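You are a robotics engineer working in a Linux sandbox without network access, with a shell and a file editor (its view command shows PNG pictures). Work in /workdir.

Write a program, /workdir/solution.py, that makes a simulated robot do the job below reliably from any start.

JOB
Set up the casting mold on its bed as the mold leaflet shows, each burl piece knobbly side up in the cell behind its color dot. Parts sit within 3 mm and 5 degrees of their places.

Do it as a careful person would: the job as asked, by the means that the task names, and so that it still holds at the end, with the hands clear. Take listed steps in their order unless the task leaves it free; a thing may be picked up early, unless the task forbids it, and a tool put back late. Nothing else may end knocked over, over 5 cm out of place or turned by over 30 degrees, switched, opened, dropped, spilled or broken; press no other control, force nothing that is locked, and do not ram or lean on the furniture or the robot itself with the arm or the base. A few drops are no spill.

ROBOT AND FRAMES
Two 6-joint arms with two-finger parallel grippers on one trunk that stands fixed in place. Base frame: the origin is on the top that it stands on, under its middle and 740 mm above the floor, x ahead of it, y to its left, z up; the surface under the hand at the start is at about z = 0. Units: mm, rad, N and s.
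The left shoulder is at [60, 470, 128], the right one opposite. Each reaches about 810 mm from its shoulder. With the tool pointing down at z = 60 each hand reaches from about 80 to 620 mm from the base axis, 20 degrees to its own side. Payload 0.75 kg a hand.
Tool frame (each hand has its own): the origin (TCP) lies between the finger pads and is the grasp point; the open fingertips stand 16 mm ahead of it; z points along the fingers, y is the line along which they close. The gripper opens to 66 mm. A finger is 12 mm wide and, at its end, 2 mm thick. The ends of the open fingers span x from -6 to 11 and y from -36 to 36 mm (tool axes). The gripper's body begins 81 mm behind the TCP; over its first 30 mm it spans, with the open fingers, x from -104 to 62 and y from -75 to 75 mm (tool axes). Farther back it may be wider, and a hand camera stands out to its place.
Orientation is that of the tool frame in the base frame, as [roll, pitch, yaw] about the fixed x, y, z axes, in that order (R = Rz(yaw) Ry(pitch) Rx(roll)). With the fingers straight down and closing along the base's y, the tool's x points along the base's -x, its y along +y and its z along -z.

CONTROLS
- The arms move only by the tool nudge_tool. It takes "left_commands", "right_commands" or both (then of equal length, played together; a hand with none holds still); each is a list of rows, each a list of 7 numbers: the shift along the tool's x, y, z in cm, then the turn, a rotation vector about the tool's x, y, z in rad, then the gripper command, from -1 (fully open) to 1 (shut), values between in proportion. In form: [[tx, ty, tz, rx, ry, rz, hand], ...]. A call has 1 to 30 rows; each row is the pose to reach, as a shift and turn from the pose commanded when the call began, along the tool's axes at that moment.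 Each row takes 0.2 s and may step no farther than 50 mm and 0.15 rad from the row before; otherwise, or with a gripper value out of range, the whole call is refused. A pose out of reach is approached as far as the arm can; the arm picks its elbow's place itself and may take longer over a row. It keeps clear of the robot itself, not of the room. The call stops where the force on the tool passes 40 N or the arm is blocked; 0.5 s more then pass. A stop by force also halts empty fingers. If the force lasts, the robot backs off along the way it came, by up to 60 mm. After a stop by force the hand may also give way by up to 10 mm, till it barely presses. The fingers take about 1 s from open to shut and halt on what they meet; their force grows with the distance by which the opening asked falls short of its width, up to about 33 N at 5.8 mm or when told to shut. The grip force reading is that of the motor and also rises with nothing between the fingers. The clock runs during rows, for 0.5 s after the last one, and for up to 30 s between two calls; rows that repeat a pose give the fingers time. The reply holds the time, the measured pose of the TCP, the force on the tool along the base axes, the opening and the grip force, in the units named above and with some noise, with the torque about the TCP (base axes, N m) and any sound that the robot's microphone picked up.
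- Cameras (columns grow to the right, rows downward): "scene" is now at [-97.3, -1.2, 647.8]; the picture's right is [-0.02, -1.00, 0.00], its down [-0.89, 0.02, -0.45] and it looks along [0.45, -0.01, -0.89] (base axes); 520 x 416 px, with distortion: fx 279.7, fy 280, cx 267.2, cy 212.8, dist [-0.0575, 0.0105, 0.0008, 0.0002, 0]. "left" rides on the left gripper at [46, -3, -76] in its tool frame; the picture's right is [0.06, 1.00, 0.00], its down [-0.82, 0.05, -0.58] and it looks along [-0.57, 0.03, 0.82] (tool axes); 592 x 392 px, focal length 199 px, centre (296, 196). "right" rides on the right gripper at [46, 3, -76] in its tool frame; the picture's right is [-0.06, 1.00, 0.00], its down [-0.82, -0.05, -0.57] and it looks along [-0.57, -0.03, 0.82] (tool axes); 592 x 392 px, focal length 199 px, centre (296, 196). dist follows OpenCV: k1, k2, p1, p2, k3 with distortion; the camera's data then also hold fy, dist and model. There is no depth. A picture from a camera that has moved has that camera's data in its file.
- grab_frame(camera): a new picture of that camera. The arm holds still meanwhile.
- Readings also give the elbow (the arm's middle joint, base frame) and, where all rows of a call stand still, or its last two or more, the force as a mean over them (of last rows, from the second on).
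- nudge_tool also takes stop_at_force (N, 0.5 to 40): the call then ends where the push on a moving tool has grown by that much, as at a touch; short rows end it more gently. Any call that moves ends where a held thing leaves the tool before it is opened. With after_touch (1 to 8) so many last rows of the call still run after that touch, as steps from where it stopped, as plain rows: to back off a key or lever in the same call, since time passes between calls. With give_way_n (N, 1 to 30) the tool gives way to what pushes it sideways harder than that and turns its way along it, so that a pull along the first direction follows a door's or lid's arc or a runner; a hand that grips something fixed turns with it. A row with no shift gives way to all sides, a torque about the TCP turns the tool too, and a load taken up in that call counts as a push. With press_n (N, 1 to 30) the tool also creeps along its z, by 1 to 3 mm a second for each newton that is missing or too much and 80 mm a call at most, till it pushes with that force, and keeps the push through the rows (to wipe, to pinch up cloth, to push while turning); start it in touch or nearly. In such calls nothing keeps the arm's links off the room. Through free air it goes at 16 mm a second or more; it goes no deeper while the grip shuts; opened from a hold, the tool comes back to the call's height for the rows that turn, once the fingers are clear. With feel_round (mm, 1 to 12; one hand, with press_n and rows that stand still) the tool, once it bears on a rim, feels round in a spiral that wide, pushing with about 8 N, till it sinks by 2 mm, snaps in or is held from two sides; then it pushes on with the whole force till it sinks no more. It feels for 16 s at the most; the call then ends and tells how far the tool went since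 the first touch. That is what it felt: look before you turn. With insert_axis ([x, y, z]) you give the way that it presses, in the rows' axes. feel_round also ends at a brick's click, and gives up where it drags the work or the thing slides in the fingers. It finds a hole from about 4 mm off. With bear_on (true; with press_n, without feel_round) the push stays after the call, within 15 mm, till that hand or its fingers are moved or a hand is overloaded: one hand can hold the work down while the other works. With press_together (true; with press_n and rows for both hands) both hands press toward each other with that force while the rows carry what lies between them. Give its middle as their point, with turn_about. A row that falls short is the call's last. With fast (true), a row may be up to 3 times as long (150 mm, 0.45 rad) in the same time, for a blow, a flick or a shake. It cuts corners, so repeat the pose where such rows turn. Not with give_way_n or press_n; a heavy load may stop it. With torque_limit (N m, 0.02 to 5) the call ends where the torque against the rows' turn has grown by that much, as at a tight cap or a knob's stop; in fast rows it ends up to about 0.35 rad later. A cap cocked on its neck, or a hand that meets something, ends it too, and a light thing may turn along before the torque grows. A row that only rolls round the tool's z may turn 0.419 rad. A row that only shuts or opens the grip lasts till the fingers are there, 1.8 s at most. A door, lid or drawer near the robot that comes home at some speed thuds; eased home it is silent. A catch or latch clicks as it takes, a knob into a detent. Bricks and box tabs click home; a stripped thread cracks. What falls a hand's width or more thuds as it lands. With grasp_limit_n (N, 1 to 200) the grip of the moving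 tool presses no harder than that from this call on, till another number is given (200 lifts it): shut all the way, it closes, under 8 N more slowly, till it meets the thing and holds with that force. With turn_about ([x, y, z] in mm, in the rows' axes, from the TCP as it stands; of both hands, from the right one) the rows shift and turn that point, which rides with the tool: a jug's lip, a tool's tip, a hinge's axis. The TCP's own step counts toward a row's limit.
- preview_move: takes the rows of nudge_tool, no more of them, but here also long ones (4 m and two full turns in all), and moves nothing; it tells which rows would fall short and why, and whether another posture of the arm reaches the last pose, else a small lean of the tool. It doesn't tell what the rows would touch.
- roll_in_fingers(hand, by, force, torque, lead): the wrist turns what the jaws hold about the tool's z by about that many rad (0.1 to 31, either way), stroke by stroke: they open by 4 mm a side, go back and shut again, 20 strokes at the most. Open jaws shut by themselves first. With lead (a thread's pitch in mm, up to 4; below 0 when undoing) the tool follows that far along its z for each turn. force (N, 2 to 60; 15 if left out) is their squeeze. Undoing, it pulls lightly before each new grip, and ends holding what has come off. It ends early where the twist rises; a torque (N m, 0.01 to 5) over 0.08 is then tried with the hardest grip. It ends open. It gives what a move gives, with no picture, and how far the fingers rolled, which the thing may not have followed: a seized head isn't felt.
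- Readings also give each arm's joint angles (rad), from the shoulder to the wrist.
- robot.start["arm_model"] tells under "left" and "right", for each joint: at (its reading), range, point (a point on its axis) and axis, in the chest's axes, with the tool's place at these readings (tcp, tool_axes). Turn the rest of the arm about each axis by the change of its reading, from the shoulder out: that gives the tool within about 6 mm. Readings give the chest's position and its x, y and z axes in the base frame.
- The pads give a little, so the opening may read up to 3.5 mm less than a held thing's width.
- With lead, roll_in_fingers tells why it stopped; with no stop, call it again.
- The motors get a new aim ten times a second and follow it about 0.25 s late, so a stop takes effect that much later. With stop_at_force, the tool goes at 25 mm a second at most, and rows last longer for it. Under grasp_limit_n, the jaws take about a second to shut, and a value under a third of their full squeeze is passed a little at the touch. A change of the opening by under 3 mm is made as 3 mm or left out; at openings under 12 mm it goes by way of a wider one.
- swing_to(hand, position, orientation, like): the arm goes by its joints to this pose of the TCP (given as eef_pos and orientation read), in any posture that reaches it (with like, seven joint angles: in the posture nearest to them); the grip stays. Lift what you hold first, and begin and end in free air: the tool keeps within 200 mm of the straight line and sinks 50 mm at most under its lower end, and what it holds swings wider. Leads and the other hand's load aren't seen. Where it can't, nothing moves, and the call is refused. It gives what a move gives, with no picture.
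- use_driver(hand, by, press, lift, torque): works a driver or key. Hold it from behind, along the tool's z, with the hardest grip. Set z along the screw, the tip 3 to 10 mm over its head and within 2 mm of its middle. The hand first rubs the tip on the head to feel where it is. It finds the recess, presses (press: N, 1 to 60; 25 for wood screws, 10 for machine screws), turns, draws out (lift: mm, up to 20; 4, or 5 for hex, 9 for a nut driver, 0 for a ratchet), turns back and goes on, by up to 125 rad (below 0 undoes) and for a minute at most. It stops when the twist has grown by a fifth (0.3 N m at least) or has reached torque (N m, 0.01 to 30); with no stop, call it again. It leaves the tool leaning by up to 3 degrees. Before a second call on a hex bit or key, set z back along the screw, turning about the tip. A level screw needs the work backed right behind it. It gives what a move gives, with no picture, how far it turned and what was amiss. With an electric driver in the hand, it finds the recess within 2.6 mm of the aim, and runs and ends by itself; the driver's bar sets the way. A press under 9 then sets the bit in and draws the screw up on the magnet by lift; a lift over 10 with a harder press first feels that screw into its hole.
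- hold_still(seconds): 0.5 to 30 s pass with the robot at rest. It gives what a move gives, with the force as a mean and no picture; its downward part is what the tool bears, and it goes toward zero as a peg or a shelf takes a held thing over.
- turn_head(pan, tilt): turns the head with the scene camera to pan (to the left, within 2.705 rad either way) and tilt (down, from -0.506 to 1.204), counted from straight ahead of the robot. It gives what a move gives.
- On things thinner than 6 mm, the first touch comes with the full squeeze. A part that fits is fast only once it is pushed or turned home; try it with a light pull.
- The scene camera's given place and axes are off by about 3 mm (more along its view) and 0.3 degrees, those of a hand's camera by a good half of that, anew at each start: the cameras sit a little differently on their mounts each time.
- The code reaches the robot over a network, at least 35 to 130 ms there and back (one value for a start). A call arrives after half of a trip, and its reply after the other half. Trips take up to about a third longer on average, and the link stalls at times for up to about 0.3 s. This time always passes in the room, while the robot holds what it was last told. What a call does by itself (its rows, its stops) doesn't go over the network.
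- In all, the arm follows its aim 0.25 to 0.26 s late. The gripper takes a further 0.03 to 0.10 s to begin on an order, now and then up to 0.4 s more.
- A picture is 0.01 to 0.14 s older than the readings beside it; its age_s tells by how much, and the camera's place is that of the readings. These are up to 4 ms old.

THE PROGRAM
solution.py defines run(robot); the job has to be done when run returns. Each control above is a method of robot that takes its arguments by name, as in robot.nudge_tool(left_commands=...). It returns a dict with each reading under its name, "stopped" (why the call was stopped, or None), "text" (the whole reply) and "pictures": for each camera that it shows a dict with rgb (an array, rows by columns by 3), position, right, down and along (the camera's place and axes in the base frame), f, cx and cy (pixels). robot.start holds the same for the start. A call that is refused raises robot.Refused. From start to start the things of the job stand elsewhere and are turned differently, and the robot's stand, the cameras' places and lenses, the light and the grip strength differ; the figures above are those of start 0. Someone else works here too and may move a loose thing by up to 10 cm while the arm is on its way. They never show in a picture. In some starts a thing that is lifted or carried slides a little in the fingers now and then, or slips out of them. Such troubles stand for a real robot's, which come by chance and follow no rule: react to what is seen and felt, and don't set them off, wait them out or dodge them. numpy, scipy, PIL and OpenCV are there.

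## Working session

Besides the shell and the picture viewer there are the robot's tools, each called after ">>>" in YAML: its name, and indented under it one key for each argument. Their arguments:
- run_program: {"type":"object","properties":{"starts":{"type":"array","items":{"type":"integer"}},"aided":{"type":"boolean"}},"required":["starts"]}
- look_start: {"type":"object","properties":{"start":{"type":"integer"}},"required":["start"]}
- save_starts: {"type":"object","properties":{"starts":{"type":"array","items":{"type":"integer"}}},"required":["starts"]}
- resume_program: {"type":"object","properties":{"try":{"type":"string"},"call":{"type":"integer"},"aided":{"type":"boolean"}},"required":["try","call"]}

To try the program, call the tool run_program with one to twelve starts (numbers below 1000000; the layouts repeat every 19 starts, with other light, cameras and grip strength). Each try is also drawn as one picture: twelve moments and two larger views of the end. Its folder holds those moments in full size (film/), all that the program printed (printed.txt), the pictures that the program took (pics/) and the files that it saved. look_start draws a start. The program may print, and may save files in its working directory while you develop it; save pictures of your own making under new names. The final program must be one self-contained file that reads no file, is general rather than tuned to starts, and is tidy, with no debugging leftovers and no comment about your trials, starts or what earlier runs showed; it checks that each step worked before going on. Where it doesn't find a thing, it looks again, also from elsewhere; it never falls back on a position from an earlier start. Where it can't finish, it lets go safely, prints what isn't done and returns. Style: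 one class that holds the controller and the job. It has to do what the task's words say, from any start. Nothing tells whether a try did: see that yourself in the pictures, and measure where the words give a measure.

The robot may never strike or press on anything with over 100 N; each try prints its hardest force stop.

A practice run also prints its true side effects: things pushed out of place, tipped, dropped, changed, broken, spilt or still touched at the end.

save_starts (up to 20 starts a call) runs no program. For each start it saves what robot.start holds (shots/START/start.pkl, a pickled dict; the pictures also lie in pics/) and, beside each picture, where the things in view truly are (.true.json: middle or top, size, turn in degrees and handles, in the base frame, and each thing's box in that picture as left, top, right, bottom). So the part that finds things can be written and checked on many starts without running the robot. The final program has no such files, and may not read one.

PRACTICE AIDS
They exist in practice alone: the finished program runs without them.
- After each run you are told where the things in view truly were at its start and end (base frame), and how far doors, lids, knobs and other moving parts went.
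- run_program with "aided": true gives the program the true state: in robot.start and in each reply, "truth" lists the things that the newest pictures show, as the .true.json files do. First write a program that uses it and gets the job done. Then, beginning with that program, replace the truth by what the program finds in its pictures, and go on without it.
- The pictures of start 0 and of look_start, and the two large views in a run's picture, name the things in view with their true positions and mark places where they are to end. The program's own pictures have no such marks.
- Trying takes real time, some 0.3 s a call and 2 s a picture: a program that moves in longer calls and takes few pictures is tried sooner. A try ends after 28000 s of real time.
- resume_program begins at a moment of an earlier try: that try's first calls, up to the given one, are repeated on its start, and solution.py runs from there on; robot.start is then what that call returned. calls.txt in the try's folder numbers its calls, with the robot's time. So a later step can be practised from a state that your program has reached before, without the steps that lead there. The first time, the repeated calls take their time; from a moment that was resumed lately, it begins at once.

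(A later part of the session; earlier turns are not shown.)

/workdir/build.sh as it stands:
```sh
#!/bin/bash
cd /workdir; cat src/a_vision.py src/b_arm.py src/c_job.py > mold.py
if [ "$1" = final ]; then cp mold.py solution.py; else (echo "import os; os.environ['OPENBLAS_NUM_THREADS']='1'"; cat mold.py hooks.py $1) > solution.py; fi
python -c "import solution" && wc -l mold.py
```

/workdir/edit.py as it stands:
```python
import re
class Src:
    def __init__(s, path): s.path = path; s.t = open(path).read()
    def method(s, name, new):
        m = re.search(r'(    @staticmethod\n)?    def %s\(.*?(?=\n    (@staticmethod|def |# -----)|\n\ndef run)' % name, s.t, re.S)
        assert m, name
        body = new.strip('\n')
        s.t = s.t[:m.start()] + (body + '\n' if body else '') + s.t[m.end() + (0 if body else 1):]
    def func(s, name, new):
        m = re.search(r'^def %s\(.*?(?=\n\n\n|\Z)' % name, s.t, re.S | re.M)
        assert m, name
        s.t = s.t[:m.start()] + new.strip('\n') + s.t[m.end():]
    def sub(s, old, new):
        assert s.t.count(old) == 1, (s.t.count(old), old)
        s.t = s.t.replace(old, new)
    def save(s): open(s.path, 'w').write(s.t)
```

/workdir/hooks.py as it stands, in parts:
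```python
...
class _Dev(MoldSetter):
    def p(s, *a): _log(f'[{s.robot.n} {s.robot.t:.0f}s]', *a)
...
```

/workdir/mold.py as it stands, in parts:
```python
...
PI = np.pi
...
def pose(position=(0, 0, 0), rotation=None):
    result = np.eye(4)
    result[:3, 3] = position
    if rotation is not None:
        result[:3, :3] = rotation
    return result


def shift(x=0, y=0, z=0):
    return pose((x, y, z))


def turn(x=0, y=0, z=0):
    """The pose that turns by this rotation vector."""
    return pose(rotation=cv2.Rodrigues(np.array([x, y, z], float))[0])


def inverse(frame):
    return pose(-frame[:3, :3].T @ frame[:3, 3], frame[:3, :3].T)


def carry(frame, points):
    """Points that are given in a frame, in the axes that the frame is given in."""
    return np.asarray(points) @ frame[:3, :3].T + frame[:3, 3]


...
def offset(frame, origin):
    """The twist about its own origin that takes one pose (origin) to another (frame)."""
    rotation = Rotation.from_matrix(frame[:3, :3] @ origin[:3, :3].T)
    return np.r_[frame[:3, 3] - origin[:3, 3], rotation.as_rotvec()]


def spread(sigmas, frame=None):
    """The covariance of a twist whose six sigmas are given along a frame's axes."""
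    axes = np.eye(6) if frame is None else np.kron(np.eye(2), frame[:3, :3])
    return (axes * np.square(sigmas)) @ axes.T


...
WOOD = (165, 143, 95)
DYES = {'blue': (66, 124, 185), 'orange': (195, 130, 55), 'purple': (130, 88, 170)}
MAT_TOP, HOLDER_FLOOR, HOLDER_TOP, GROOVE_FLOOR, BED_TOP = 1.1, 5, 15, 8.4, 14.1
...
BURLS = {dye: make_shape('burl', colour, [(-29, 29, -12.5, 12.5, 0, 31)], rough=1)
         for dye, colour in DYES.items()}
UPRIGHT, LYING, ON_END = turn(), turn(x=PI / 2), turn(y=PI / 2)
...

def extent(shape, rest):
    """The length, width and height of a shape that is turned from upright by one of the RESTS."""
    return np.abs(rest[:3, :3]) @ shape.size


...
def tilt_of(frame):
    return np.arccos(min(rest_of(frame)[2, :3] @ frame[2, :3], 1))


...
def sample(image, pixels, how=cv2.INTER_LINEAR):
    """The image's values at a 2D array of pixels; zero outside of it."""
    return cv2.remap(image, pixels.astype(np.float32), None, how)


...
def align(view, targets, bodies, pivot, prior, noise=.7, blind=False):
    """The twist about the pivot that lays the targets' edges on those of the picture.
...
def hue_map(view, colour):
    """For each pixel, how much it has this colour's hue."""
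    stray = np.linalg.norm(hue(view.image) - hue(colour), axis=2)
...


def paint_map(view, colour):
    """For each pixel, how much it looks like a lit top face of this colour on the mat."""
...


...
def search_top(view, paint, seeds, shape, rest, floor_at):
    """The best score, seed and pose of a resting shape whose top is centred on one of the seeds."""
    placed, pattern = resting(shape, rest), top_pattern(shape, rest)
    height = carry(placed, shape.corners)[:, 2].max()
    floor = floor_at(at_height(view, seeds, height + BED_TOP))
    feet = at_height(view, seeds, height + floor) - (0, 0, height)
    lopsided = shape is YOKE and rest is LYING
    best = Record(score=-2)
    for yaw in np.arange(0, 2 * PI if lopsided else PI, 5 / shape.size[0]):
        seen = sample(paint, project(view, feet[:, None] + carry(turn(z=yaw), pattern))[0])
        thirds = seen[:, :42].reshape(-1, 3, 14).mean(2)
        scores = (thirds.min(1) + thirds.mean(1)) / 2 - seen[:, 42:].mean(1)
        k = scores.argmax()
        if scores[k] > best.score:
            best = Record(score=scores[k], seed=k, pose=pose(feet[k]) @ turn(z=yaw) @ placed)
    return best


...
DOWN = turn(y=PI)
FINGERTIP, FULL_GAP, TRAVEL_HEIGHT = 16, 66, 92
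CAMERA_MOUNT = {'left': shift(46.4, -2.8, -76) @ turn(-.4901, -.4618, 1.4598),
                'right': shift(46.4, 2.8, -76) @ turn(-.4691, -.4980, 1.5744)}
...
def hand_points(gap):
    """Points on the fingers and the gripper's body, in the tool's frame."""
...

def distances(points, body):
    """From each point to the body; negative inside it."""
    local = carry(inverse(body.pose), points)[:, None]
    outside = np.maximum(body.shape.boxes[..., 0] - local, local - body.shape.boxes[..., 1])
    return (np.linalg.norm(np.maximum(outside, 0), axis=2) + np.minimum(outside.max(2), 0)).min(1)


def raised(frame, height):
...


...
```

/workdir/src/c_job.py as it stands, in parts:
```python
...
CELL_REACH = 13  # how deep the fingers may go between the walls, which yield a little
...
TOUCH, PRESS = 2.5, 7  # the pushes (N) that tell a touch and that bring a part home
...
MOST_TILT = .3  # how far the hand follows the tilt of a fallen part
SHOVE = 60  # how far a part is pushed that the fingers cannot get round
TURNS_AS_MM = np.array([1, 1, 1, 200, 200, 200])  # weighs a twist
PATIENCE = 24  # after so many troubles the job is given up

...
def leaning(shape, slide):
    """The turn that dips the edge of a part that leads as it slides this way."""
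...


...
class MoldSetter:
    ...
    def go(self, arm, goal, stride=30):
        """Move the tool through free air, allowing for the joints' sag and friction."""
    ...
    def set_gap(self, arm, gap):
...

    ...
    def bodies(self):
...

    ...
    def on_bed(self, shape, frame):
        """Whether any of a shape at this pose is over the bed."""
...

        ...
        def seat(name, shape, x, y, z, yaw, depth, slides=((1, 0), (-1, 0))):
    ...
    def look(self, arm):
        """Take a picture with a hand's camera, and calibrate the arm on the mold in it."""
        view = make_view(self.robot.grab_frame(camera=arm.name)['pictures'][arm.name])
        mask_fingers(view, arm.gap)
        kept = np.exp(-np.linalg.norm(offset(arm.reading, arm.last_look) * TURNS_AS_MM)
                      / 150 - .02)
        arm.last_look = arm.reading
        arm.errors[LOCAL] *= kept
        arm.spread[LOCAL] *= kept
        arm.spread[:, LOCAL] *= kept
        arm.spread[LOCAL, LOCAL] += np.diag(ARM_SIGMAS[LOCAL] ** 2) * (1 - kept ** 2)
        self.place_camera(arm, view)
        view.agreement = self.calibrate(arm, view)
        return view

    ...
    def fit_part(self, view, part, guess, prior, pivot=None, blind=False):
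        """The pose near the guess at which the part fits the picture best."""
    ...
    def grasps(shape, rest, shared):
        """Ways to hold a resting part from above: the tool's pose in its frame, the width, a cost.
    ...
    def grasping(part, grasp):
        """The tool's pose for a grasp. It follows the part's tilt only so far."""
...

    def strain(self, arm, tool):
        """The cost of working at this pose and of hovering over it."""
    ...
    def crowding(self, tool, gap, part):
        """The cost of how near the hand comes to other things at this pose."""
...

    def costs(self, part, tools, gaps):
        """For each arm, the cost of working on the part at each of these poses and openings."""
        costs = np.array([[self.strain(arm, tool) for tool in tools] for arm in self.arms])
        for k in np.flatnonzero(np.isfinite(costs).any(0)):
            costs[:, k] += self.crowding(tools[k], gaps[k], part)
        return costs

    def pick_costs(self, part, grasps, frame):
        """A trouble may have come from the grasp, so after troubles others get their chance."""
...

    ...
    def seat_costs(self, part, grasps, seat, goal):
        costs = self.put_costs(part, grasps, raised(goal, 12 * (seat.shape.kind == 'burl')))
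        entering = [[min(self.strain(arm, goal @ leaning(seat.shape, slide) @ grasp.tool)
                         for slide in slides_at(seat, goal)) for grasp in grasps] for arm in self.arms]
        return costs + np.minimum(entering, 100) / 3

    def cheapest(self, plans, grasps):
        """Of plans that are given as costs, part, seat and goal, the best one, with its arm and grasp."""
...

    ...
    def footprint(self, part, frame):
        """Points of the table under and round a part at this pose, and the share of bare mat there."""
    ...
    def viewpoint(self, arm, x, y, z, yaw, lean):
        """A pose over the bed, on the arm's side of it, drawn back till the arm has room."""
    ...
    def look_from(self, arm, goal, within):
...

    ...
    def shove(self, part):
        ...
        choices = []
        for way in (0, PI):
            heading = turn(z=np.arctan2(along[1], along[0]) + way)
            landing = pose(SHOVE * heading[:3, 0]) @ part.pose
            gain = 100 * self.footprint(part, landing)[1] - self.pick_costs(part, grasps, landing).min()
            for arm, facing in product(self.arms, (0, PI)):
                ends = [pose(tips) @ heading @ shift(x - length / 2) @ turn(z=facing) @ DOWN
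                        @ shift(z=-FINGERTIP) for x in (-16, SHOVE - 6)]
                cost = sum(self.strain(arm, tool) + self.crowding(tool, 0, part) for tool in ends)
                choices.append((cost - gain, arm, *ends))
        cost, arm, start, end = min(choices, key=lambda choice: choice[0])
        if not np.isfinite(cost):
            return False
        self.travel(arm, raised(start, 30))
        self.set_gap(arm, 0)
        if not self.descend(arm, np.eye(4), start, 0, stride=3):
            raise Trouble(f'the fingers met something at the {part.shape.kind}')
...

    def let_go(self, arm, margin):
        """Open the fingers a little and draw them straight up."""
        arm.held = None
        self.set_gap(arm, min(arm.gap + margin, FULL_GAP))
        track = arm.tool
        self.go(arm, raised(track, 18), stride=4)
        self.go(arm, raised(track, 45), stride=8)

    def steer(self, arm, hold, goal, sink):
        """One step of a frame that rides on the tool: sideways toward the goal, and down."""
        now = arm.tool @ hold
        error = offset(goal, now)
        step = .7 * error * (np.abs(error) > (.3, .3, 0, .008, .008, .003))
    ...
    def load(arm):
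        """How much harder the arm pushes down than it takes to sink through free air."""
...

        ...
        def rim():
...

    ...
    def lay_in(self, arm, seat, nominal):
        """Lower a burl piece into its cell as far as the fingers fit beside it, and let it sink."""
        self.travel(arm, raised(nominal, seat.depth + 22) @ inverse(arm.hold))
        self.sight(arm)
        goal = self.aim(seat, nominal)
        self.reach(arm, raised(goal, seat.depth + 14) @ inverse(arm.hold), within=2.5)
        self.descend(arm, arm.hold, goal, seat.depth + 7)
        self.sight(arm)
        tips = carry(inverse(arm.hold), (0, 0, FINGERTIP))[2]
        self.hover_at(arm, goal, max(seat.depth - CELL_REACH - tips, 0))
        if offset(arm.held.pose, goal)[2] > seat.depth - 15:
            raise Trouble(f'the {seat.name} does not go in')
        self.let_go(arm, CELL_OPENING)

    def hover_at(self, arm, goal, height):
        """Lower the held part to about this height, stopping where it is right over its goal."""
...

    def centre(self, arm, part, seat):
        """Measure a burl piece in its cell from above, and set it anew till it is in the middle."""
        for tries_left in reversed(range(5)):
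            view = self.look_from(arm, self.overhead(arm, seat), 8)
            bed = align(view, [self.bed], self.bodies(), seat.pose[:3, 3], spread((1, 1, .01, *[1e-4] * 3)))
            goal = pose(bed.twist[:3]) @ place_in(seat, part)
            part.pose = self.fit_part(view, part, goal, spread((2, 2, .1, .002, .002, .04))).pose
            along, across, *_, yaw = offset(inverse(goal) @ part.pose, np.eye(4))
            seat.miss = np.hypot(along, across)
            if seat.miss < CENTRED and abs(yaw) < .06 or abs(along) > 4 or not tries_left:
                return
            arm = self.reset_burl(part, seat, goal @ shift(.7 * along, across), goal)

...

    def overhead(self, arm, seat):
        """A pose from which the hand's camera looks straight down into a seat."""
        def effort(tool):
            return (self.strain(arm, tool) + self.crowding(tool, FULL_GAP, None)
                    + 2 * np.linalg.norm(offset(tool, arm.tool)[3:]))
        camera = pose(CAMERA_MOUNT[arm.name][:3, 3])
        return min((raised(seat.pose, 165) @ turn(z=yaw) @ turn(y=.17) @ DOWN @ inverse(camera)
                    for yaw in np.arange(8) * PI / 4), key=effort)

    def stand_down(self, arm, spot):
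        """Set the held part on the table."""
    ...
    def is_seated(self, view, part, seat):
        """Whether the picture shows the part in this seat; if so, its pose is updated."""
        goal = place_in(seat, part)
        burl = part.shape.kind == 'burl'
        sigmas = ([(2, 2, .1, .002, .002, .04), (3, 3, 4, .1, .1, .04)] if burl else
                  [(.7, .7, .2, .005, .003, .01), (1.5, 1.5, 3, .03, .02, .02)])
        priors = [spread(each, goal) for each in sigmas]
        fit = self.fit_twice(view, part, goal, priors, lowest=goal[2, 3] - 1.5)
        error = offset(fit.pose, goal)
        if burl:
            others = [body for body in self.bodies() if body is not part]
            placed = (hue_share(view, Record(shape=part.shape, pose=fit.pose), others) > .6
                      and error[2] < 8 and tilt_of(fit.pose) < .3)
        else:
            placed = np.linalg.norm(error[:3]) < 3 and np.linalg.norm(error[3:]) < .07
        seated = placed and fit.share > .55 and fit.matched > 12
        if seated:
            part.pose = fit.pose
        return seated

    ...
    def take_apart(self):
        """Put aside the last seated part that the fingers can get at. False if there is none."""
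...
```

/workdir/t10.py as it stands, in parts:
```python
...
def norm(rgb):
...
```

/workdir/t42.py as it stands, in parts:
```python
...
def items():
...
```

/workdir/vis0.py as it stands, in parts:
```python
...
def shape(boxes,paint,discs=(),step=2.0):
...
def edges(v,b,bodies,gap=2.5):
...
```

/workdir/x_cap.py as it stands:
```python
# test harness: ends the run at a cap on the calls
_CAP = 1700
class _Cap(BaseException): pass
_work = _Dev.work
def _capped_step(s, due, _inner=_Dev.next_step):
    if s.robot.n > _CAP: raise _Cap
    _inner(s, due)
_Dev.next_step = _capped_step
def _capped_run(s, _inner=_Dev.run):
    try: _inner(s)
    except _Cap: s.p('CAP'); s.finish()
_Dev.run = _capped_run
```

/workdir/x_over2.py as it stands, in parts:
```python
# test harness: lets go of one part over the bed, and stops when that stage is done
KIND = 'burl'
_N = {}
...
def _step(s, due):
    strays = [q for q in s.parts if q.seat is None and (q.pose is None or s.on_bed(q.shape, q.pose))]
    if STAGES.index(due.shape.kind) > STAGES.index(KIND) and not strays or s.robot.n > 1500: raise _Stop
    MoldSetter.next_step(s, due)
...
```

```bash
cd /workdir && cat > e62.py <<'EOF'
from edit import Src
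s = Src('src/c_job.py')
s.method('let_go', '''
    def let_go(self, arm, margin):
        """Stop pushing, so that the hand will not spring; open a little and draw it straight up."""
        track = arm.tool
        if self.load(arm) >= TOUCH:
            arm.heading = np.zeros(6)
            self.go(arm, track)
        arm.held = None
        self.set_gap(arm, min(arm.gap + margin, FULL_GAP))
        self.go(arm, raised(track, 18), stride=4)
        self.go(arm, raised(track, 45), stride=8)
''')
s.sub('''        """Whether the picture shows the part in this seat; if so, its pose is updated."""''',
      '''        """Whether the picture shows the part in this seat. One that is new there gets its pose."""''')
s.sub('''        if seated:
            part.pose = fit.pose''', '''        if seated and not part.seat:
            part.pose = fit.pose''')
s.save()
EOF
python e62.py; ./build.sh x_cap.py; awk 'length>104{print FILENAME": "FNR": "length}' src/*.py; cat x_slip.py; grep -n "" runs/024_start32/dbg.txt | grep -E "SPLAY|FEEL" | sed -n 8,26p | cut -c1-120
```

```text
1859 mold.py
src/c_job.py: 257: 108
src/c_job.py: 446: 105
src/c_job.py: 490: 107
src/c_job.py: 512: 105
src/c_job.py: 548: 105
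src/c_job.py: 555: 108
src/c_job.py: 564: 106
src/c_job.py: 608: 106
src/c_job.py: 629: 105
src/c_job.py: 689: 105
src/c_job.py: 729: 107
src/c_job.py: 733: 111
src/c_job.py: 1023: 108
src/c_job.py: 1033: 106
# test harness: lets go of some parts just after lifting them, or on the way
_KINDS = {'wall': [1], 'divider': [1, 3], 'burl': [2], 'yoke': [1]}
_N = {}
_take = _Dev.take
def _slip_take(s, arm, part, grasp):
    fresh = stands(part.pose)
    _take(s, arm, part, grasp)
    k = part.shape.kind; _N[k] = _N.get(k, 0) + fresh
    if fresh and _N[k] in _KINDS[k]:
        rng = np.random.default_rng(int(abs(arm.errors[0]) * 1e6) + s.robot.n)
        s.go(arm, shift(*rng.normal(size=2) * 5, -rng.uniform(0, 30)) @ arm.tool @ turn(x=rng.normal() * .1, y=rng.normal() * .1))
        arm.held = None; s.set_gap(arm, 66); s.robot.hold_still(seconds=1); part.pose = None
        raise Trouble('TEST DROP')
_Dev.take = _slip_take
370:[398 637s] FEEL divider 3 (0.4, 0) True
373:[399 637s]   SPLAY 0.2 ['152/228', '155/229', '0/0', '0/0']
462:[479 760s] FEEL divider 3 (0, 0.9) True
466:[481 762s]   SPLAY -0.0 ['162/233', '162/233', '0/0', '0/0']
557:[562 886s] FEEL divider 3 (0, -0.9) True
560:[563 886s]   SPLAY 0.2 ['150/224', '153/223', '0/0', '0/0']
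652:[646 1013s] FEEL divider 3 (0.8, 0) True
655:[647 1013s]   SPLAY 0.0 ['141/226', '141/226', '0/0', '0/0']
747:[729 1140s] FEEL divider 3 (-0.3, 0) True
751:[731 1142s]   SPLAY 0.1 ['154/230', '152/229', '0/0', '0/0']
843:[813 1269s] FEEL divider 3 (0.4, 1.5) True
846:[814 1269s]   SPLAY 0.0 ['163/230', '164/230', '0/0', '0/0']
864:[836 1299s]   SPLAY 0.7 ['181/207', '181/208', '111/118', '112/118']
916:[889 1380s] FEEL divider 2 (0, 0) True
919:[890 1380s]   SPLAY -0.0 ['0/0', '0/0', '192/213', '193/213']
938:[913 1412s]   SPLAY 0.4 ['105/112', '105/112', '189/220', '188/220']
1020:[1004 1558s] FEEL divider 1 (0, 0) True
1023:[1005 1558s]   SPLAY -0.3 ['15/26', '16/26', '246/261', '247/261']
1040:[1026 1588s]   SPLAY -0.1 ['47/50', '47/50', '215/235', '215/235']
```

```bash
cd /workdir && sed -n 374,412p runs/024_start32/dbg.txt | cut -c1-125; sed -n 847,866p runs/024_start32/dbg.txt | cut -c1-140; diff <(sed -n '/def bring_home/,/def insert/p' runs/024_start32/solution.py) <(sed -n '/def bring_home/,/def insert/p' src/c_job.py)
```

```text
[399 637s]    descend (2,) {'stride': 3}
[400 639s]     creep 0.5 0.0 -3.0 0.0 0.0 0.0 -> -0.9 -0.3 23.8 -0.0 0.3 0.1 load -2.7
[401 641s]     creep 0.6 0.0 -3.0 0.0 0.0 0.0 -> 0.8 -0.2 22.7 0.0 0.3 -0.0 load 0.4
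[402 642s]     creep -0.6 0.0 -3.0 0.0 0.0 0.0 -> 0.7 -0.2 19.3 -0.0 0.3 -0.0 load 0.2
[403 644s]     creep -0.5 0.0 -3.0 0.0 0.0 0.0 -> 0.5 -0.0 16.3 0.1 0.4 -0.1 load 0.8
[404 645s]     creep -0.4 0.0 -3.0 0.0 0.0 0.0 -> 0.8 -0.2 14.1 0.0 0.2 -0.1 load 1.4
[405 647s]     creep -0.5 0.0 -3.0 0.0 0.0 0.0 -> 0.7 -0.1 11.8 0.1 0.2 0.0 load 2.0
[406 648s]     creep -0.5 0.0 -3.0 0.0 0.0 0.0 -> 0.1 -0.1 8.3 -0.0 0.3 -0.1 load -0.1
[407 650s]     creep 0.0 0.0 -3.0 0.0 0.0 0.0 -> 0.1 -0.3 5.0 -0.0 0.3 -0.0 load 0.6
[408 651s]     creep 0.0 0.0 -3.0 0.0 0.0 0.0 -> -0.1 -0.1 2.0 -0.1 0.1 -0.2 load 4.4
[409 653s]     creep 0.0 0.0 -1.0 0.0 0.0 0.0 -> 0.0 0.3 1.9 -0.0 -0.0 -0.2 load 4.8
[410 654s]     creep 0.0 0.0 -1.0 0.0 0.0 0.0 -> 0.0 0.4 1.8 -0.0 -0.0 -0.2 load 5.7
[411 656s]     creep 0.0 0.0 2.9 0.0 0.0 0.0 -> 0.0 0.4 1.8 -0.0 -0.0 -0.2 load 1.1
[412 656s]   cal right True 277/360 [ 0.47  0.14  0.3  -0.09  0.08  0.06]
[412 656s]   held divider ['147/200', '147/200'] change [ 0.2 -0.3 -0.1] 
[412 656s]    descend (2,) {'stride': 3}
[413 658s]     creep 0.0 0.0 -1.0 0.0 0.0 0.0 -> -0.6 0.3 1.9 0.1 -0.3 -0.2 load 2.0
[414 659s]     creep 0.0 0.0 -1.0 0.0 0.0 0.0 -> -0.6 0.4 1.9 0.2 -0.3 -0.2 load 4.1
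[415 661s]     creep 0.0 0.0 -1.0 0.0 0.0 0.0 -> -0.6 0.4 1.9 0.2 -0.3 -0.2 load 5.8
[416 662s]     creep 0.0 0.0 2.9 0.0 0.0 0.0 -> -0.5 0.4 1.9 0.2 -0.3 -0.2 load 0.8
[417 662s]   cal right True 269/360 [0.06 0.   0.04 0.02 0.01 0.  ]
[417 662s]   held divider ['145/200', '143/200'] change [ 0.1 -0.1  0.1] 
[417 662s]    descend (2,) {'stride': 3}
[418 664s]     creep 0.0 0.0 -1.0 0.0 0.0 0.0 -> -0.6 0.3 1.9 0.2 -0.2 -0.1 load 0.8
[419 666s]     creep 0.0 0.0 -1.0 0.0 0.0 0.0 -> -0.6 0.3 1.9 0.2 -0.2 -0.1 load 2.5
[420 668s]     creep 0.0 0.0 -1.0 0.0 0.0 0.0 -> -0.6 0.3 1.9 0.2 -0.2 -0.1 load 4.0
[421 669s]     creep 0.0 0.0 -1.0 0.0 0.0 0.0 -> -0.6 0.4 1.9 0.2 -0.2 -0.2 load 5.9
[422 671s]     creep 0.0 0.0 3.0 0.0 0.0 0.0 -> -0.6 0.4 1.9 0.2 -0.2 -0.2 load 2.3
[423 671s]   cal right True 279/360 [-0.04  0.02  0.02  0.    0.    0.  ]
[423 671s]   held divider ['143/200', '143/200'] change [ 0.1 -0.1  0. ] 
[423 671s] withdraw
[424 672s]     creep 0.0 0.0 3.0 0.0 0.0 0.0 -> -0.8 -0.3 2.0 0.0 -0.1 0.0 load -2.2
[425 674s]     creep 0.0 0.5 3.0 0.0 0.0 0.0 -> -1.4 -0.7 3.4 -0.3 0.0 0.2 load -4.4
[426 676s]     creep 0.5 0.8 3.0 0.3 0.0 -0.2 -> -1.2 -0.0 4.6 -0.2 0.0 -0.1 load -3.0
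[427 677s]     creep 0.4 0.3 3.0 0.0 0.0 0.0 -> -1.2 -0.3 4.6 -0.2 0.0 -0.1 load -4.9
[428 679s]     creep 0.4 0.5 3.0 0.0 0.0 0.0 -> -1.0 -0.3 6.8 -0.4 0.1 0.1 load -5.8
[429 680s]     creep 0.2 0.5 3.0 0.4 0.0 -0.1 -> -1.3 -0.3 8.2 -0.4 0.1 -0.1 load -3.8
[430 682s]     creep 0.5 0.5 3.0 0.4 0.0 0.0 -> -1.2 -0.0 9.0 -0.3 0.2 -0.1 load -7.2
[431 683s]     creep 0.4 0.3 3.0 0.4 0.0 0.0 -> -1.1 0.1 9.3 -0.2 0.4 -0.3 load -4.7
[814 1269s]    descend (2,) {'stride': 3}
[815 1270s]     creep -1.0 0.4 -3.0 0.0 0.0 0.2 -> 1.8 -0.7 23.3 -0.0 0.0 -0.3 load -0.6
[816 1272s]     creep -1.2 0.5 -3.0 0.0 0.0 0.2 -> 1.9 0.0 22.2 0.0 0.0 -0.3 load 0.6
[817 1274s]     creep -1.3 0.0 -3.0 0.0 0.0 0.2 -> 1.1 -0.3 18.7 0.0 0.0 -0.2 load 0.4
[818 1275s]     creep -0.8 0.0 -3.0 0.0 0.0 0.2 -> 1.2 0.1 17.2 0.2 -0.0 -0.3 load 0.4
[819 1277s]     creep -0.8 0.0 -3.0 0.0 0.0 0.2 -> 0.5 -0.4 13.8 0.1 -0.1 -0.0 load 0.4
[820 1278s]     creep -0.4 0.3 -3.0 0.0 0.0 0.0 -> -0.5 -0.7 9.6 -0.0 -0.1 0.2 load -0.6
[821 1280s]     creep 0.4 0.5 -3.0 0.0 0.0 0.0 -> -0.1 -0.1 7.3 -0.0 -0.1 0.2 load -0.7
[822 1281s]     creep 0.0 0.0 -3.0 0.0 0.0 -0.1 -> -0.3 0.1 4.3 0.0 -0.1 0.2 load 0.8
[823 1283s]     creep 0.2 0.0 -2.3 0.0 0.0 -0.1 -> -0.1 0.7 2.7 0.1 -0.1 0.2 load 0.4
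[824 1284s]     creep 0.0 -0.5 -0.7 0.0 0.0 -0.1 -> -0.2 0.4 1.4 -0.0 -0.1 0.1 load -1.0
[825 1286s]     creep 0.0 0.0 -1.0 0.0 0.0 0.0 -> -0.2 0.5 1.4 0.0 -0.1 -0.0 load 1.2
[826 1288s]     creep 0.0 0.0 -1.0 0.0 0.0 0.0 -> -0.2 0.5 1.4 0.0 -0.1 -0.0 load 4.5
[827 1289s]     creep 0.0 0.0 -1.0 0.0 0.0 0.0 -> -0.1 0.6 1.4 0.0 -0.1 -0.0 load 4.0
[828 1291s]     creep 0.0 0.0 -1.0 0.0 0.0 0.0 -> -0.1 0.6 1.4 0.0 -0.1 -0.0 load 6.2
[836 1299s]   cal right True 506/601 [-0.19  0.27  0.13 -0.11 -0.06  0.01]
[836 1299s] SEATED divider 3 True ['70/84', '70/83']  [-0.    0.64  0.01 -0.    0.   -0.24]
[836 1299s]   SPLAY 0.7 ['181/207', '181/208', '111/118', '112/118']
[836 1299s] plan divider [ 108. -159.] right divider 2 cost 32 lean -24 w 8.0 0.1s
[840 1308s]   cal right False 28/69 [-0.06 -0.31 -0.23 -0.06  0.03 -0.01]
11c11
<             if offset(arm.held.pose, goal)[2] < 1.7:
---
>             if offset(arm.held.pose, goal)[2] < HOME[seat.shape.kind]:
```

```bash
cd /workdir && awk 'length>100{print FILENAME":"FNR": "$0}' src/*.py | cut -c5-
```

```text
a_vision.py:117:         points += [(first + last) / 2 + (k - (count - 1) / 2) * step * direction for k in range(count)]
a_vision.py:124:                   slack=rough * (points[:, 2] > high[2] - 3), size=high - low, middle=(low + high) / 2)
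a_vision.py:389:     _, patch, crowd = np.unique(edges.pixels // 4 @ (1, 1000), return_inverse=True, return_counts=True)
a_vision.py:431:     """Whether a burl piece's outline is wavy at what is taken for its foot, and straight at its top."""
a_vision.py:496:         shown = {dye: sample(paint_map(view, colour), dots[None])[0] for dye, colour in DYES.items()}
a_vision.py:497:         choices += [(np.mean([shown[dye][k] for k, dye in enumerate(dyes)]) * fit.share, found, dyes)
c_job.py:257:         self.scene.wood = cv2.dilate(cv2.erode(hue_map(self.scene, WOOD), np.ones((7, 7))), np.ones((9, 9)))
c_job.py:265:         if not self.bed or found and np.abs(offset(found.pose, self.bed.pose) * TURNS_AS_MM).max() > 12:
c_job.py:330:         """The places of the parts in the leaflet's order, each with its depth and its ways to slide in.
c_job.py:345:         burls = [seat(f'{dye} burl piece', BURLS[dye], x, 0, BED_TOP, PI / 2, top - BED_TOP, [(0, 0)])
c_job.py:379:         fixed = [self.bed] + [p for p in self.parts if p.seat and p.shape.kind in ('wall', 'divider')]
c_job.py:440:         """Measure how a loose part rests, starting from its guesses. True if it is in the picture."""
c_job.py:446:             fit = max((self.fit_part(view, part, guess, spread(sigmas)) for guess in guesses), key=merit)
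c_job.py:471:         tips = inverse(placed) @ shift(*ends.mean(0)[:2], ends[:, 2].max() - min(depth, size[2] - 2.5))
c_job.py:490:         return self.grasps(part.shape, rest, shared=rest is not UPRIGHT and tilt_of(part.pose) < MOST_TILT)
c_job.py:512:         """The least distance from these points to the camera's pole, the arms' feet and the leaflets."""
c_job.py:537:         return 60 / (near + 2) + max(35 - room, 0) ** 2 / 30 + 10 * max(8 - room, 0) + 60 * on_holder
c_job.py:548:         chance = np.random.default_rng(self.troubles).uniform(0, min(2 * self.troubles, 12), len(grasps))
c_job.py:555:         return self.costs(part, [frame @ grasp.tool for grasp in grasps], [grasp.width for grasp in grasps])
c_job.py:560:                          for slide in slides_at(seat, goal)) for grasp in grasps] for arm in self.arms]
c_job.py:564:         """Of plans that are given as costs, part, seat and goal, the best one, with its arm and grasp."""
c_job.py:579:             return self.cheapest([(self.pick_costs(part, grasps, part.pose), part, None, None)], grasps)
c_job.py:596:         """Points of the table under and round a part at this pose, and the share of bare mat there."""
c_job.py:608:         draws = np.random.default_rng(self.troubles).uniform((90, -350, 0), (480, 350, 2 * PI), (2000, 3))
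c_job.py:628:         for grasp in self.grasps(part.shape, UPRIGHT if abs(giving[2, 2]) < .7 else LYING, shared=True):
c_job.py:629:             hands = ((giver, giving, hand_points(giver.gap)), (taker, grasp.tool, hand_points(FULL_GAP)))
c_job.py:638:                 cost += sum(self.strain(arm, frame @ tool) + self.crowding(frame @ tool, FULL_GAP, part)
c_job.py:689:                     yield self.look_from(arm, self.viewpoint(arm, -20, aside, 170 + aside / 8, 0, 0), 15)
c_job.py:698:         if not (all(self.on_bed(decoy.shape, decoy.pose) for decoy in decoys) and self.take_apart()):
c_job.py:727:         """Lower the fingers round the part, shut them and lift it. Gives the grasp as it is made."""
c_job.py:729:         above = carry(part.pose, part.shape.corners)[:, 2].max() - carry(before, (0, 0, FINGERTIP))[2] + 10
c_job.py:733:                         key=lambda each: np.abs(offset(self.grasping(part, each), before) * TURNS_AS_MM).sum())
c_job.py:771:             gain = 100 * self.footprint(part, landing)[1] - self.pick_costs(part, grasps, landing).min()
c_job.py:808:             fit = self.fit_part(view, part, frame, spread(doubt * np.array([5, 5, 5, .05, .05, .05])))
c_job.py:967:         """Lower a part that has entered its seat. A divider beside its slots pushes the walls apart."""
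c_job.py:1023:             bed = align(view, [self.bed], self.bodies(), seat.pose[:3, 3], spread((1, 1, .01, *[1e-4] * 3)))
c_job.py:1033:         """Lower the fingers between a burl piece and the walls, and move it by its top. Gives the arm."""
c_job.py:1038:         tool = raised(tool, goal[2, 3] + seat.depth - CELL_REACH - carry(tool, (0, 0, FINGERTIP))[2])
c_job.py:1070:         """Whether the picture shows a divider beside its slots, or a part with one end on the rim."""
c_job.py:1078:         level, *rivals = (self.fit_part(view, part, guess, prior).share for guess in [goal] + propped)
c_job.py:1165:         """Fill this seat or one like it, once nothing is missing, astray on the bed or in too early."""
c_job.py:1231:         steps += [partial(step, arm) for step in (self.set_down_here, self.park) for arm in self.arms]
```

```bash
cd /workdir && cat > e63.py <<'EOF'
from edit import Src
v = Src('src/a_vision.py')
v.sub('''        points += [(first + last) / 2 + (k - (count - 1) / 2) * step * direction for k in range(count)]
''', '''        places = (np.arange(count) - (count - 1) / 2) * step
        points += [(first + last) / 2 + place * direction for place in places]
''')
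v.sub('''                  slack=rough * (points[:, 2] > high[2] - 3), size=high - low, middle=(low + high) / 2)''',
      '''                  slack=rough * (points[:, 2] > high[2] - 3), size=high - low,
                  middle=(low + high) / 2)''')
v.sub('''    _, patch, crowd = np.unique(edges.pixels // 4 @ (1, 1000), return_inverse=True, return_counts=True)
''', '''    patches = edges.pixels // 4 @ (1, 1000)
    _, patch, crowd = np.unique(patches, return_inverse=True, return_counts=True)
''')
v.sub('''"""Whether a burl piece's outline is wavy at what is taken for its foot, and straight at its top."""''',
      '''"""Whether a burl piece's outline is wavy at what is taken for its foot, and not at its top."""''')
v.sub('''        shown = {dye: sample(paint_map(view, colour), dots[None])[0] for dye, colour in DYES.items()}
        choices += [(np.mean([shown[dye][k] for k, dye in enumerate(dyes)]) * fit.share, found, dyes)
                    for dyes in permutations(DYES)]
''', '''        shown = {dye: sample(paint_map(view, DYES[dye]), dots[None])[0] for dye in DYES}
        for dyes in permutations(DYES):
            agreement = np.mean([shown[dye][k] for k, dye in enumerate(dyes)])
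            choices.append((agreement * fit.share, found, dyes))
''')
v.sub('''def spread(sigmas, frame=None):''', '''def mismatch(frame, other):
    """How far two poses are apart, with a turn counted by what it does 200 mm from its axis."""
    return np.linalg.norm(offset(frame, other) * (1, 1, 1, 200, 200, 200))


def spread(sigmas, frame=None):''')
v.sub('''def extent(shape, rest):''', '''def top_of(shape, frame):
    return carry(frame, shape.corners)[:, 2].max()


def extent(shape, rest):''')
v.sub("height = carry(placed, shape.corners)[:, 2].max()", "height = top_of(shape, placed)")
v.save()
b = Src('src/b_arm.py')
b.sub('''def distances(points, body):''', '''def tip_height(tool):
    return carry(tool, (0, 0, FINGERTIP))[2]


def distances(points, body):''')
b.save()
s = Src('src/c_job.py')
s.sub("TURNS_AS_MM = np.array([1, 1, 1, 200, 200, 200])  # weighs a twist\n", "")
s.sub('''        self.scene.wood = cv2.dilate(cv2.erode(hue_map(self.scene, WOOD), np.ones((7, 7))), np.ones((9, 9)))
''', '''        wood = cv2.erode(hue_map(self.scene, WOOD), np.ones((7, 7)))
        self.scene.wood = cv2.dilate(wood, np.ones((9, 9)))
''')
s.sub("found and np.abs(offset(found.pose, self.bed.pose) * TURNS_AS_MM).max() > 12:", "found and mismatch(found.pose, self.bed.pose) > 14:")
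s.sub("The places of the parts in the leaflet's order, each with its depth and its ways to slide in.", "The parts' places in the leaflet's order, each with its depth and its ways to slide in.")
s.sub('''        burls = [seat(f'{dye} burl piece', BURLS[dye], x, 0, BED_TOP, PI / 2, top - BED_TOP, [(0, 0)])
                 for x, _, _, dye in bed.shape.dots]''', '''        burls = [seat(f'{dye} burl piece', BURLS[dye], x, 0, BED_TOP, PI / 2, top - BED_TOP,
                      [(0, 0)]) for x, _, _, dye in bed.shape.dots]''')
s.sub('''        kept = np.exp(-np.linalg.norm(offset(arm.reading, arm.last_look) * TURNS_AS_MM)
                      / 150 - .02)''', '''        kept = np.exp(-mismatch(arm.reading, arm.last_look) / 150 - .02)''')
s.sub('''        fixed = [self.bed] + [p for p in self.parts if p.seat and p.shape.kind in ('wall', 'divider')]''',
      '''        fixed = [self.bed] + [part for part in self.parts
                              if part.seat and part.shape.kind in ('wall', 'divider')]''')
s.sub("Measure how a loose part rests, starting from its guesses. True if it is in the picture.", "Measure how a loose part rests, starting from its guesses. True if it is seen.")
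s.sub('''            fit = max((self.fit_part(view, part, guess, spread(sigmas)) for guess in guesses), key=merit)''',
      '''            fits = [self.fit_part(view, part, guess, spread(sigmas)) for guess in guesses]
            fit = max(fits, key=merit)''')
s.sub('''        tips = inverse(placed) @ shift(*ends.mean(0)[:2], ends[:, 2].max() - min(depth, size[2] - 2.5))''',
      '''        height = ends[:, 2].max() - min(depth, size[2] - 2.5)
        tips = inverse(placed) @ shift(*ends.mean(0)[:2], height)''')
s.sub('''        return self.grasps(part.shape, rest, shared=rest is not UPRIGHT and tilt_of(part.pose) < MOST_TILT)''',
      '''        flat = rest is not UPRIGHT and tilt_of(part.pose) < MOST_TILT
        return self.grasps(part.shape, rest, shared=flat)''')
s.sub("The least distance from these points to the camera's pole, the arms' feet and the leaflets.", "How near these points come to the camera's pole, the arms' feet and the leaflets.")
s.sub('''        return 60 / (near + 2) + max(35 - room, 0) ** 2 / 30 + 10 * max(8 - room, 0) + 60 * on_holder''',
      '''        cramped = max(35 - room, 0) ** 2 / 30 + 10 * max(8 - room, 0)
        return 60 / (near + 2) + cramped + 60 * on_holder''')
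s.sub('''        chance = np.random.default_rng(self.troubles).uniform(0, min(2 * self.troubles, 12), len(grasps))''',
      '''        dice = np.random.default_rng(self.troubles)
        chance = dice.uniform(0, min(2 * self.troubles, 12), len(grasps))''')
s.sub('''        return self.costs(part, [frame @ grasp.tool for grasp in grasps], [grasp.width for grasp in grasps])''',
      '''        tools = [frame @ grasp.tool for grasp in grasps]
        return self.costs(part, tools, [grasp.width for grasp in grasps])''')
s.sub('''        entering = [[min(self.strain(arm, goal @ leaning(seat.shape, slide) @ grasp.tool)
                         for slide in slides_at(seat, goal)) for grasp in grasps] for arm in self.arms]''',
      '''        entries = [goal @ leaning(seat.shape, slide) for slide in slides_at(seat, goal)]
        entering = [[min(self.strain(arm, entry @ grasp.tool) for entry in entries)
                     for grasp in grasps] for arm in self.arms]''')
s.sub("Of plans that are given as costs, part, seat and goal, the best one, with its arm and grasp.", "The best of plans that are given as costs, part, seat and goal, with arm and grasp.")
s.sub('''            return self.cheapest([(self.pick_costs(part, grasps, part.pose), part, None, None)], grasps)''',
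      '''            costs = self.pick_costs(part, grasps, part.pose)
            return self.cheapest([(costs, part, None, None)], grasps)''')
s.sub("Points of the table under and round a part at this pose, and the share of bare mat there.", "Points under and round a part at this pose, and the share of bare mat there.")
s.sub('''        draws = np.random.default_rng(self.troubles).uniform((90, -350, 0), (480, 350, 2 * PI), (2000, 3))''',
      '''        dice = np.random.default_rng(self.troubles)
        draws = dice.uniform((90, -350, 0), (480, 350, 2 * PI), (2000, 3))''')
s.sub('''        for grasp in self.grasps(part.shape, UPRIGHT if abs(giving[2, 2]) < .7 else LYING, shared=True):
            hands = ((giver, giving, hand_points(giver.gap)), (taker, grasp.tool, hand_points(FULL_GAP)))''',
      '''        rest = UPRIGHT if abs(giving[2, 2]) < .7 else LYING
        for grasp in self.grasps(part.shape, rest, shared=True):
            hands = ((giver, giving, hand_points(giver.gap)),
                     (taker, grasp.tool, hand_points(FULL_GAP)))''')
s.sub('''                cost += sum(self.strain(arm, frame @ tool) + self.crowding(frame @ tool, FULL_GAP, part)
                            for arm, tool, _ in hands)''', '''                cost += sum(self.effort(arm, frame @ tool, FULL_GAP, part) for arm, tool, _ in hands)''')
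s.sub('''    def costs(self, part, tools, gaps):''', '''    def effort(self, arm, tool, gap, part):
        return self.strain(arm, tool) + self.crowding(tool, gap, part)

    def costs(self, part, tools, gaps):''')
s.sub("cost = sum(self.strain(arm, tool) + self.crowding(tool, 0, part) for tool in ends)", "cost = sum(self.effort(arm, tool, 0, part) for tool in ends)")
s.sub('''                    yield self.look_from(arm, self.viewpoint(arm, -20, aside, 170 + aside / 8, 0, 0), 15)''',
      '''                    spot = self.viewpoint(arm, -20, aside, 170 + aside / 8, 0, 0)
                    yield self.look_from(arm, spot, 15)''')
s.sub('''        if not (all(self.on_bed(decoy.shape, decoy.pose) for decoy in decoys) and self.take_apart()):''',
      '''        hidden = all(self.on_bed(decoy.shape, decoy.pose) for decoy in decoys)
        if not (hidden and self.take_apart()):''')
s.sub("Lower the fingers round the part, shut them and lift it. Gives the grasp as it is made.", "Lower the fingers round the part, shut them and lift it. Gives the grasp as made.")
s.sub("above = carry(part.pose, part.shape.corners)[:, 2].max() - carry(before, (0, 0, FINGERTIP))[2] + 10", "above = top_of(part.shape, part.pose) - tip_height(before) + 10")
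s.sub("key=lambda each: np.abs(offset(self.grasping(part, each), before) * TURNS_AS_MM).sum())", "key=lambda each: mismatch(self.grasping(part, each), before))")
s.sub('''            gain = 100 * self.footprint(part, landing)[1] - self.pick_costs(part, grasps, landing).min()''',
      '''            bare = self.footprint(part, landing)[1]
            gain = 100 * bare - self.pick_costs(part, grasps, landing).min()''')
s.sub('''            fit = self.fit_part(view, part, frame, spread(doubt * np.array([5, 5, 5, .05, .05, .05])))''',
      '''            fit = self.fit_part(view, part, frame, spread(doubt * np.repeat([5, .05], 3)))''')
s.sub("Lower a part that has entered its seat. A divider beside its slots pushes the walls apart.", "Lower a part that has entered its seat. A divider beside its slots splays the walls.")
s.sub('''            bed = align(view, [self.bed], self.bodies(), seat.pose[:3, 3], spread((1, 1, .01, *[1e-4] * 3)))
''', '''            level = spread((1, 1, .01, 1e-4, 1e-4, 1e-4))
            bed = align(view, [self.bed], self.bodies(), seat.pose[:3, 3], level)
''')
s.sub("Lower the fingers between a burl piece and the walls, and move it by its top. Gives the arm.", "Lower the fingers beside a burl piece, and move it by its top. Gives the arm.")
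s.sub("CELL_REACH - carry(tool, (0, 0, FINGERTIP))[2])", "CELL_REACH - tip_height(tool))")
s.sub('''        tips = carry(inverse(arm.hold), (0, 0, FINGERTIP))[2]
        self.hover_at(arm, goal, max(seat.depth - CELL_REACH - tips, 0))''', '''        self.hover_at(arm, goal, max(seat.depth - CELL_REACH - tip_height(inverse(arm.hold)), 0))''')
s.method('overhead', '''
    def overhead(self, arm, seat):
        """A pose from which the hand's camera looks straight down into a seat."""
        def cost(tool):
            turning = np.linalg.norm(offset(tool, arm.tool)[3:])
            return self.effort(arm, tool, FULL_GAP, None) + 2 * turning
        camera = pose(CAMERA_MOUNT[arm.name][:3, 3])
        return min((raised(seat.pose, 165) @ turn(z=yaw) @ turn(y=.17) @ DOWN @ inverse(camera)
                    for yaw in np.arange(8) * PI / 4), key=cost)
''')
s.sub("Whether the picture shows a divider beside its slots, or a part with one end on the rim.", "Whether the picture shows a divider beside its slots, or a part with an end on the rim.")
s.sub('''        level, *rivals = (self.fit_part(view, part, guess, prior).share for guess in [goal] + propped)''',
      '''        level, *rivals = (self.fit_part(view, part, each, prior).share for each in [goal] + propped)''')
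s.sub("Fill this seat or one like it, once nothing is missing, astray on the bed or in too early.", "Fill this seat or a like one, once nothing is missing, astray on the bed or in early.")
s.sub('''        steps += [partial(step, arm) for step in (self.set_down_here, self.park) for arm in self.arms]''',
      '''        steps += [partial(*call) for call in product((self.set_down_here, self.park), self.arms)]''')
s.save()
EOF
python e63.py; ./build.sh x_cap.py; awk 'length>100{print FILENAME":"FNR": "$0}' src/*.py | cut -c5-; python -m pyflakes mold.py 2>&1 | head; grep -n TURNS_AS_MM *.py src/*.py | head -3
```

```text
1892 mold.py
c_job.py:652:                 cost += sum(self.effort(arm, frame @ tool, FULL_GAP, part) for arm, tool, _ in hands)
c_job.py:1086:         """Whether the picture shows a divider beside its slots, or a part with an end on the rim."""
python3.13: No module named pyflakes
e63.py:45:s.sub("TURNS_AS_MM = np.array([1, 1, 1, 200, 200, 200])  # weighs a twist\n", "")
e63.py:50:s.sub("found and np.abs(offset(found.pose, self.bed.pose) * TURNS_AS_MM).max() > 12:", "found and mismatch(found.pose, self.bed.pose) > 14:")
e63.py:55:s.sub('''        kept = np.exp(-np.linalg.norm(offset(arm.reading, arm.last_look) * TURNS_AS_MM)
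```

```bash
cd /workdir && cat > e64.py <<'EOF'
from edit import Src
s = Src('src/c_job.py')
s.sub('''                cost += sum(self.effort(arm, frame @ tool, FULL_GAP, part) for arm, tool, _ in hands)''',
'''                for arm, tool, _ in hands:
                    cost += self.effort(arm, frame @ tool, FULL_GAP, part)''')
s.sub("Whether the picture shows a divider beside its slots, or a part with an end on the rim.", "Whether the picture shows a divider beside its slots, or a part's end on the rim.")
s.save()
EOF
python e64.py
cat > lint.py <<'EOF'
"""undefined or unused names in mold.py"""
import ast,builtins,re,symtable
src=open('mold.py').read(); tree=ast.parse(src); top=symtable.symtable(src,'m','exec')
G={s.get_name() for s in top.get_symbols() if s.is_assigned() or s.is_imported() or s.is_namespace()}
def walk(t):
    for s in t.get_symbols():
        if t is not top and s.is_global() and s.get_name() not in G and not hasattr(builtins,s.get_name()): print('undefined',s.get_name(),'in',t.get_name())
        if t.get_type()=='function' and s.is_local() and not s.is_referenced() and s.get_name() not in('_','self') and not any(s.get_name() in [x.get_name() for x in c.get_symbols()] for c in t.get_children()): print('unused local',s.get_name(),'in',t.get_name())
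    for c in t.get_children(): walk(c)
walk(top)
names=G|{n.name for n in ast.walk(tree) if isinstance(n,ast.FunctionDef)}
for n in sorted(names):
    if len(re.findall(r'\b%s\b'%n,src))<2: print('unused',n)
M={n.name for n in ast.walk(tree) if isinstance(n,ast.FunctionDef)}|set(re.findall(r'self\.(\w+)(?:, self\.\w+)* =',src))
print('unknown self.',set(re.findall(r'self\.(\w+)',src))-M)
EOF
sed -i "s/^KIND = 'burl'/KIND = 'yoke'/; s/s.robot.n > 1500/s.robot.n > 900/" x_over2.py
cat x_slip.py x_cap.py > tmp/h.py; sed -i 's/_CAP = 1700/_CAP = 1900/' tmp/h.py; ./build.sh tmp/h.py; python lint.py
```

```text
1893 mold.py
unused local .0 in genexpr
unused local .0 in genexpr
unused local .0 in genexpr
unused local .0 in genexpr
unused local dots in find_bed
unused local shown in find_bed
unused local middles in find_leaflets
unused local gap in hand_points
unused local width in hand_points
unused local thickness in hand_points
unused local start in play
unused local .0 in genexpr
unused local direct in cross
unused local .0 in genexpr
unused local .0 in genexpr
unused local .0 in genexpr
unused local prior in spot
unused local among in matches
unused local .0 in genexpr
unused local seat in make_seats
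unused local top in make_seats
unused local notch in make_seats
unused local .0 in genexpr
unused local sightline in suppositions
unused local lifts in suppositions
unused local sigmas in identify
unused local part in crowding
unused local arm in costs
unused local frame in pick_costs
unused local frame in put_costs
unused local entries in seat_costs
unused local .0 in genexpr
unused local .0 in genexpr
unused local .0 in genexpr
unused local .0 in genexpr
unused local .0 in genexpr
unused local .0 in genexpr
unused local length in shove
unused local tips in shove
unused local facing in shove
unused local .0 in genexpr
unused local .0 in genexpr
unused local .0 in genexpr
unused local pitch in is_askew
unused local .0 in genexpr
unused local .0 in genexpr
unused local .0 in genexpr
unused local view in check_mold
unused local .0 in genexpr
unused __init__
unknown self. set()
```

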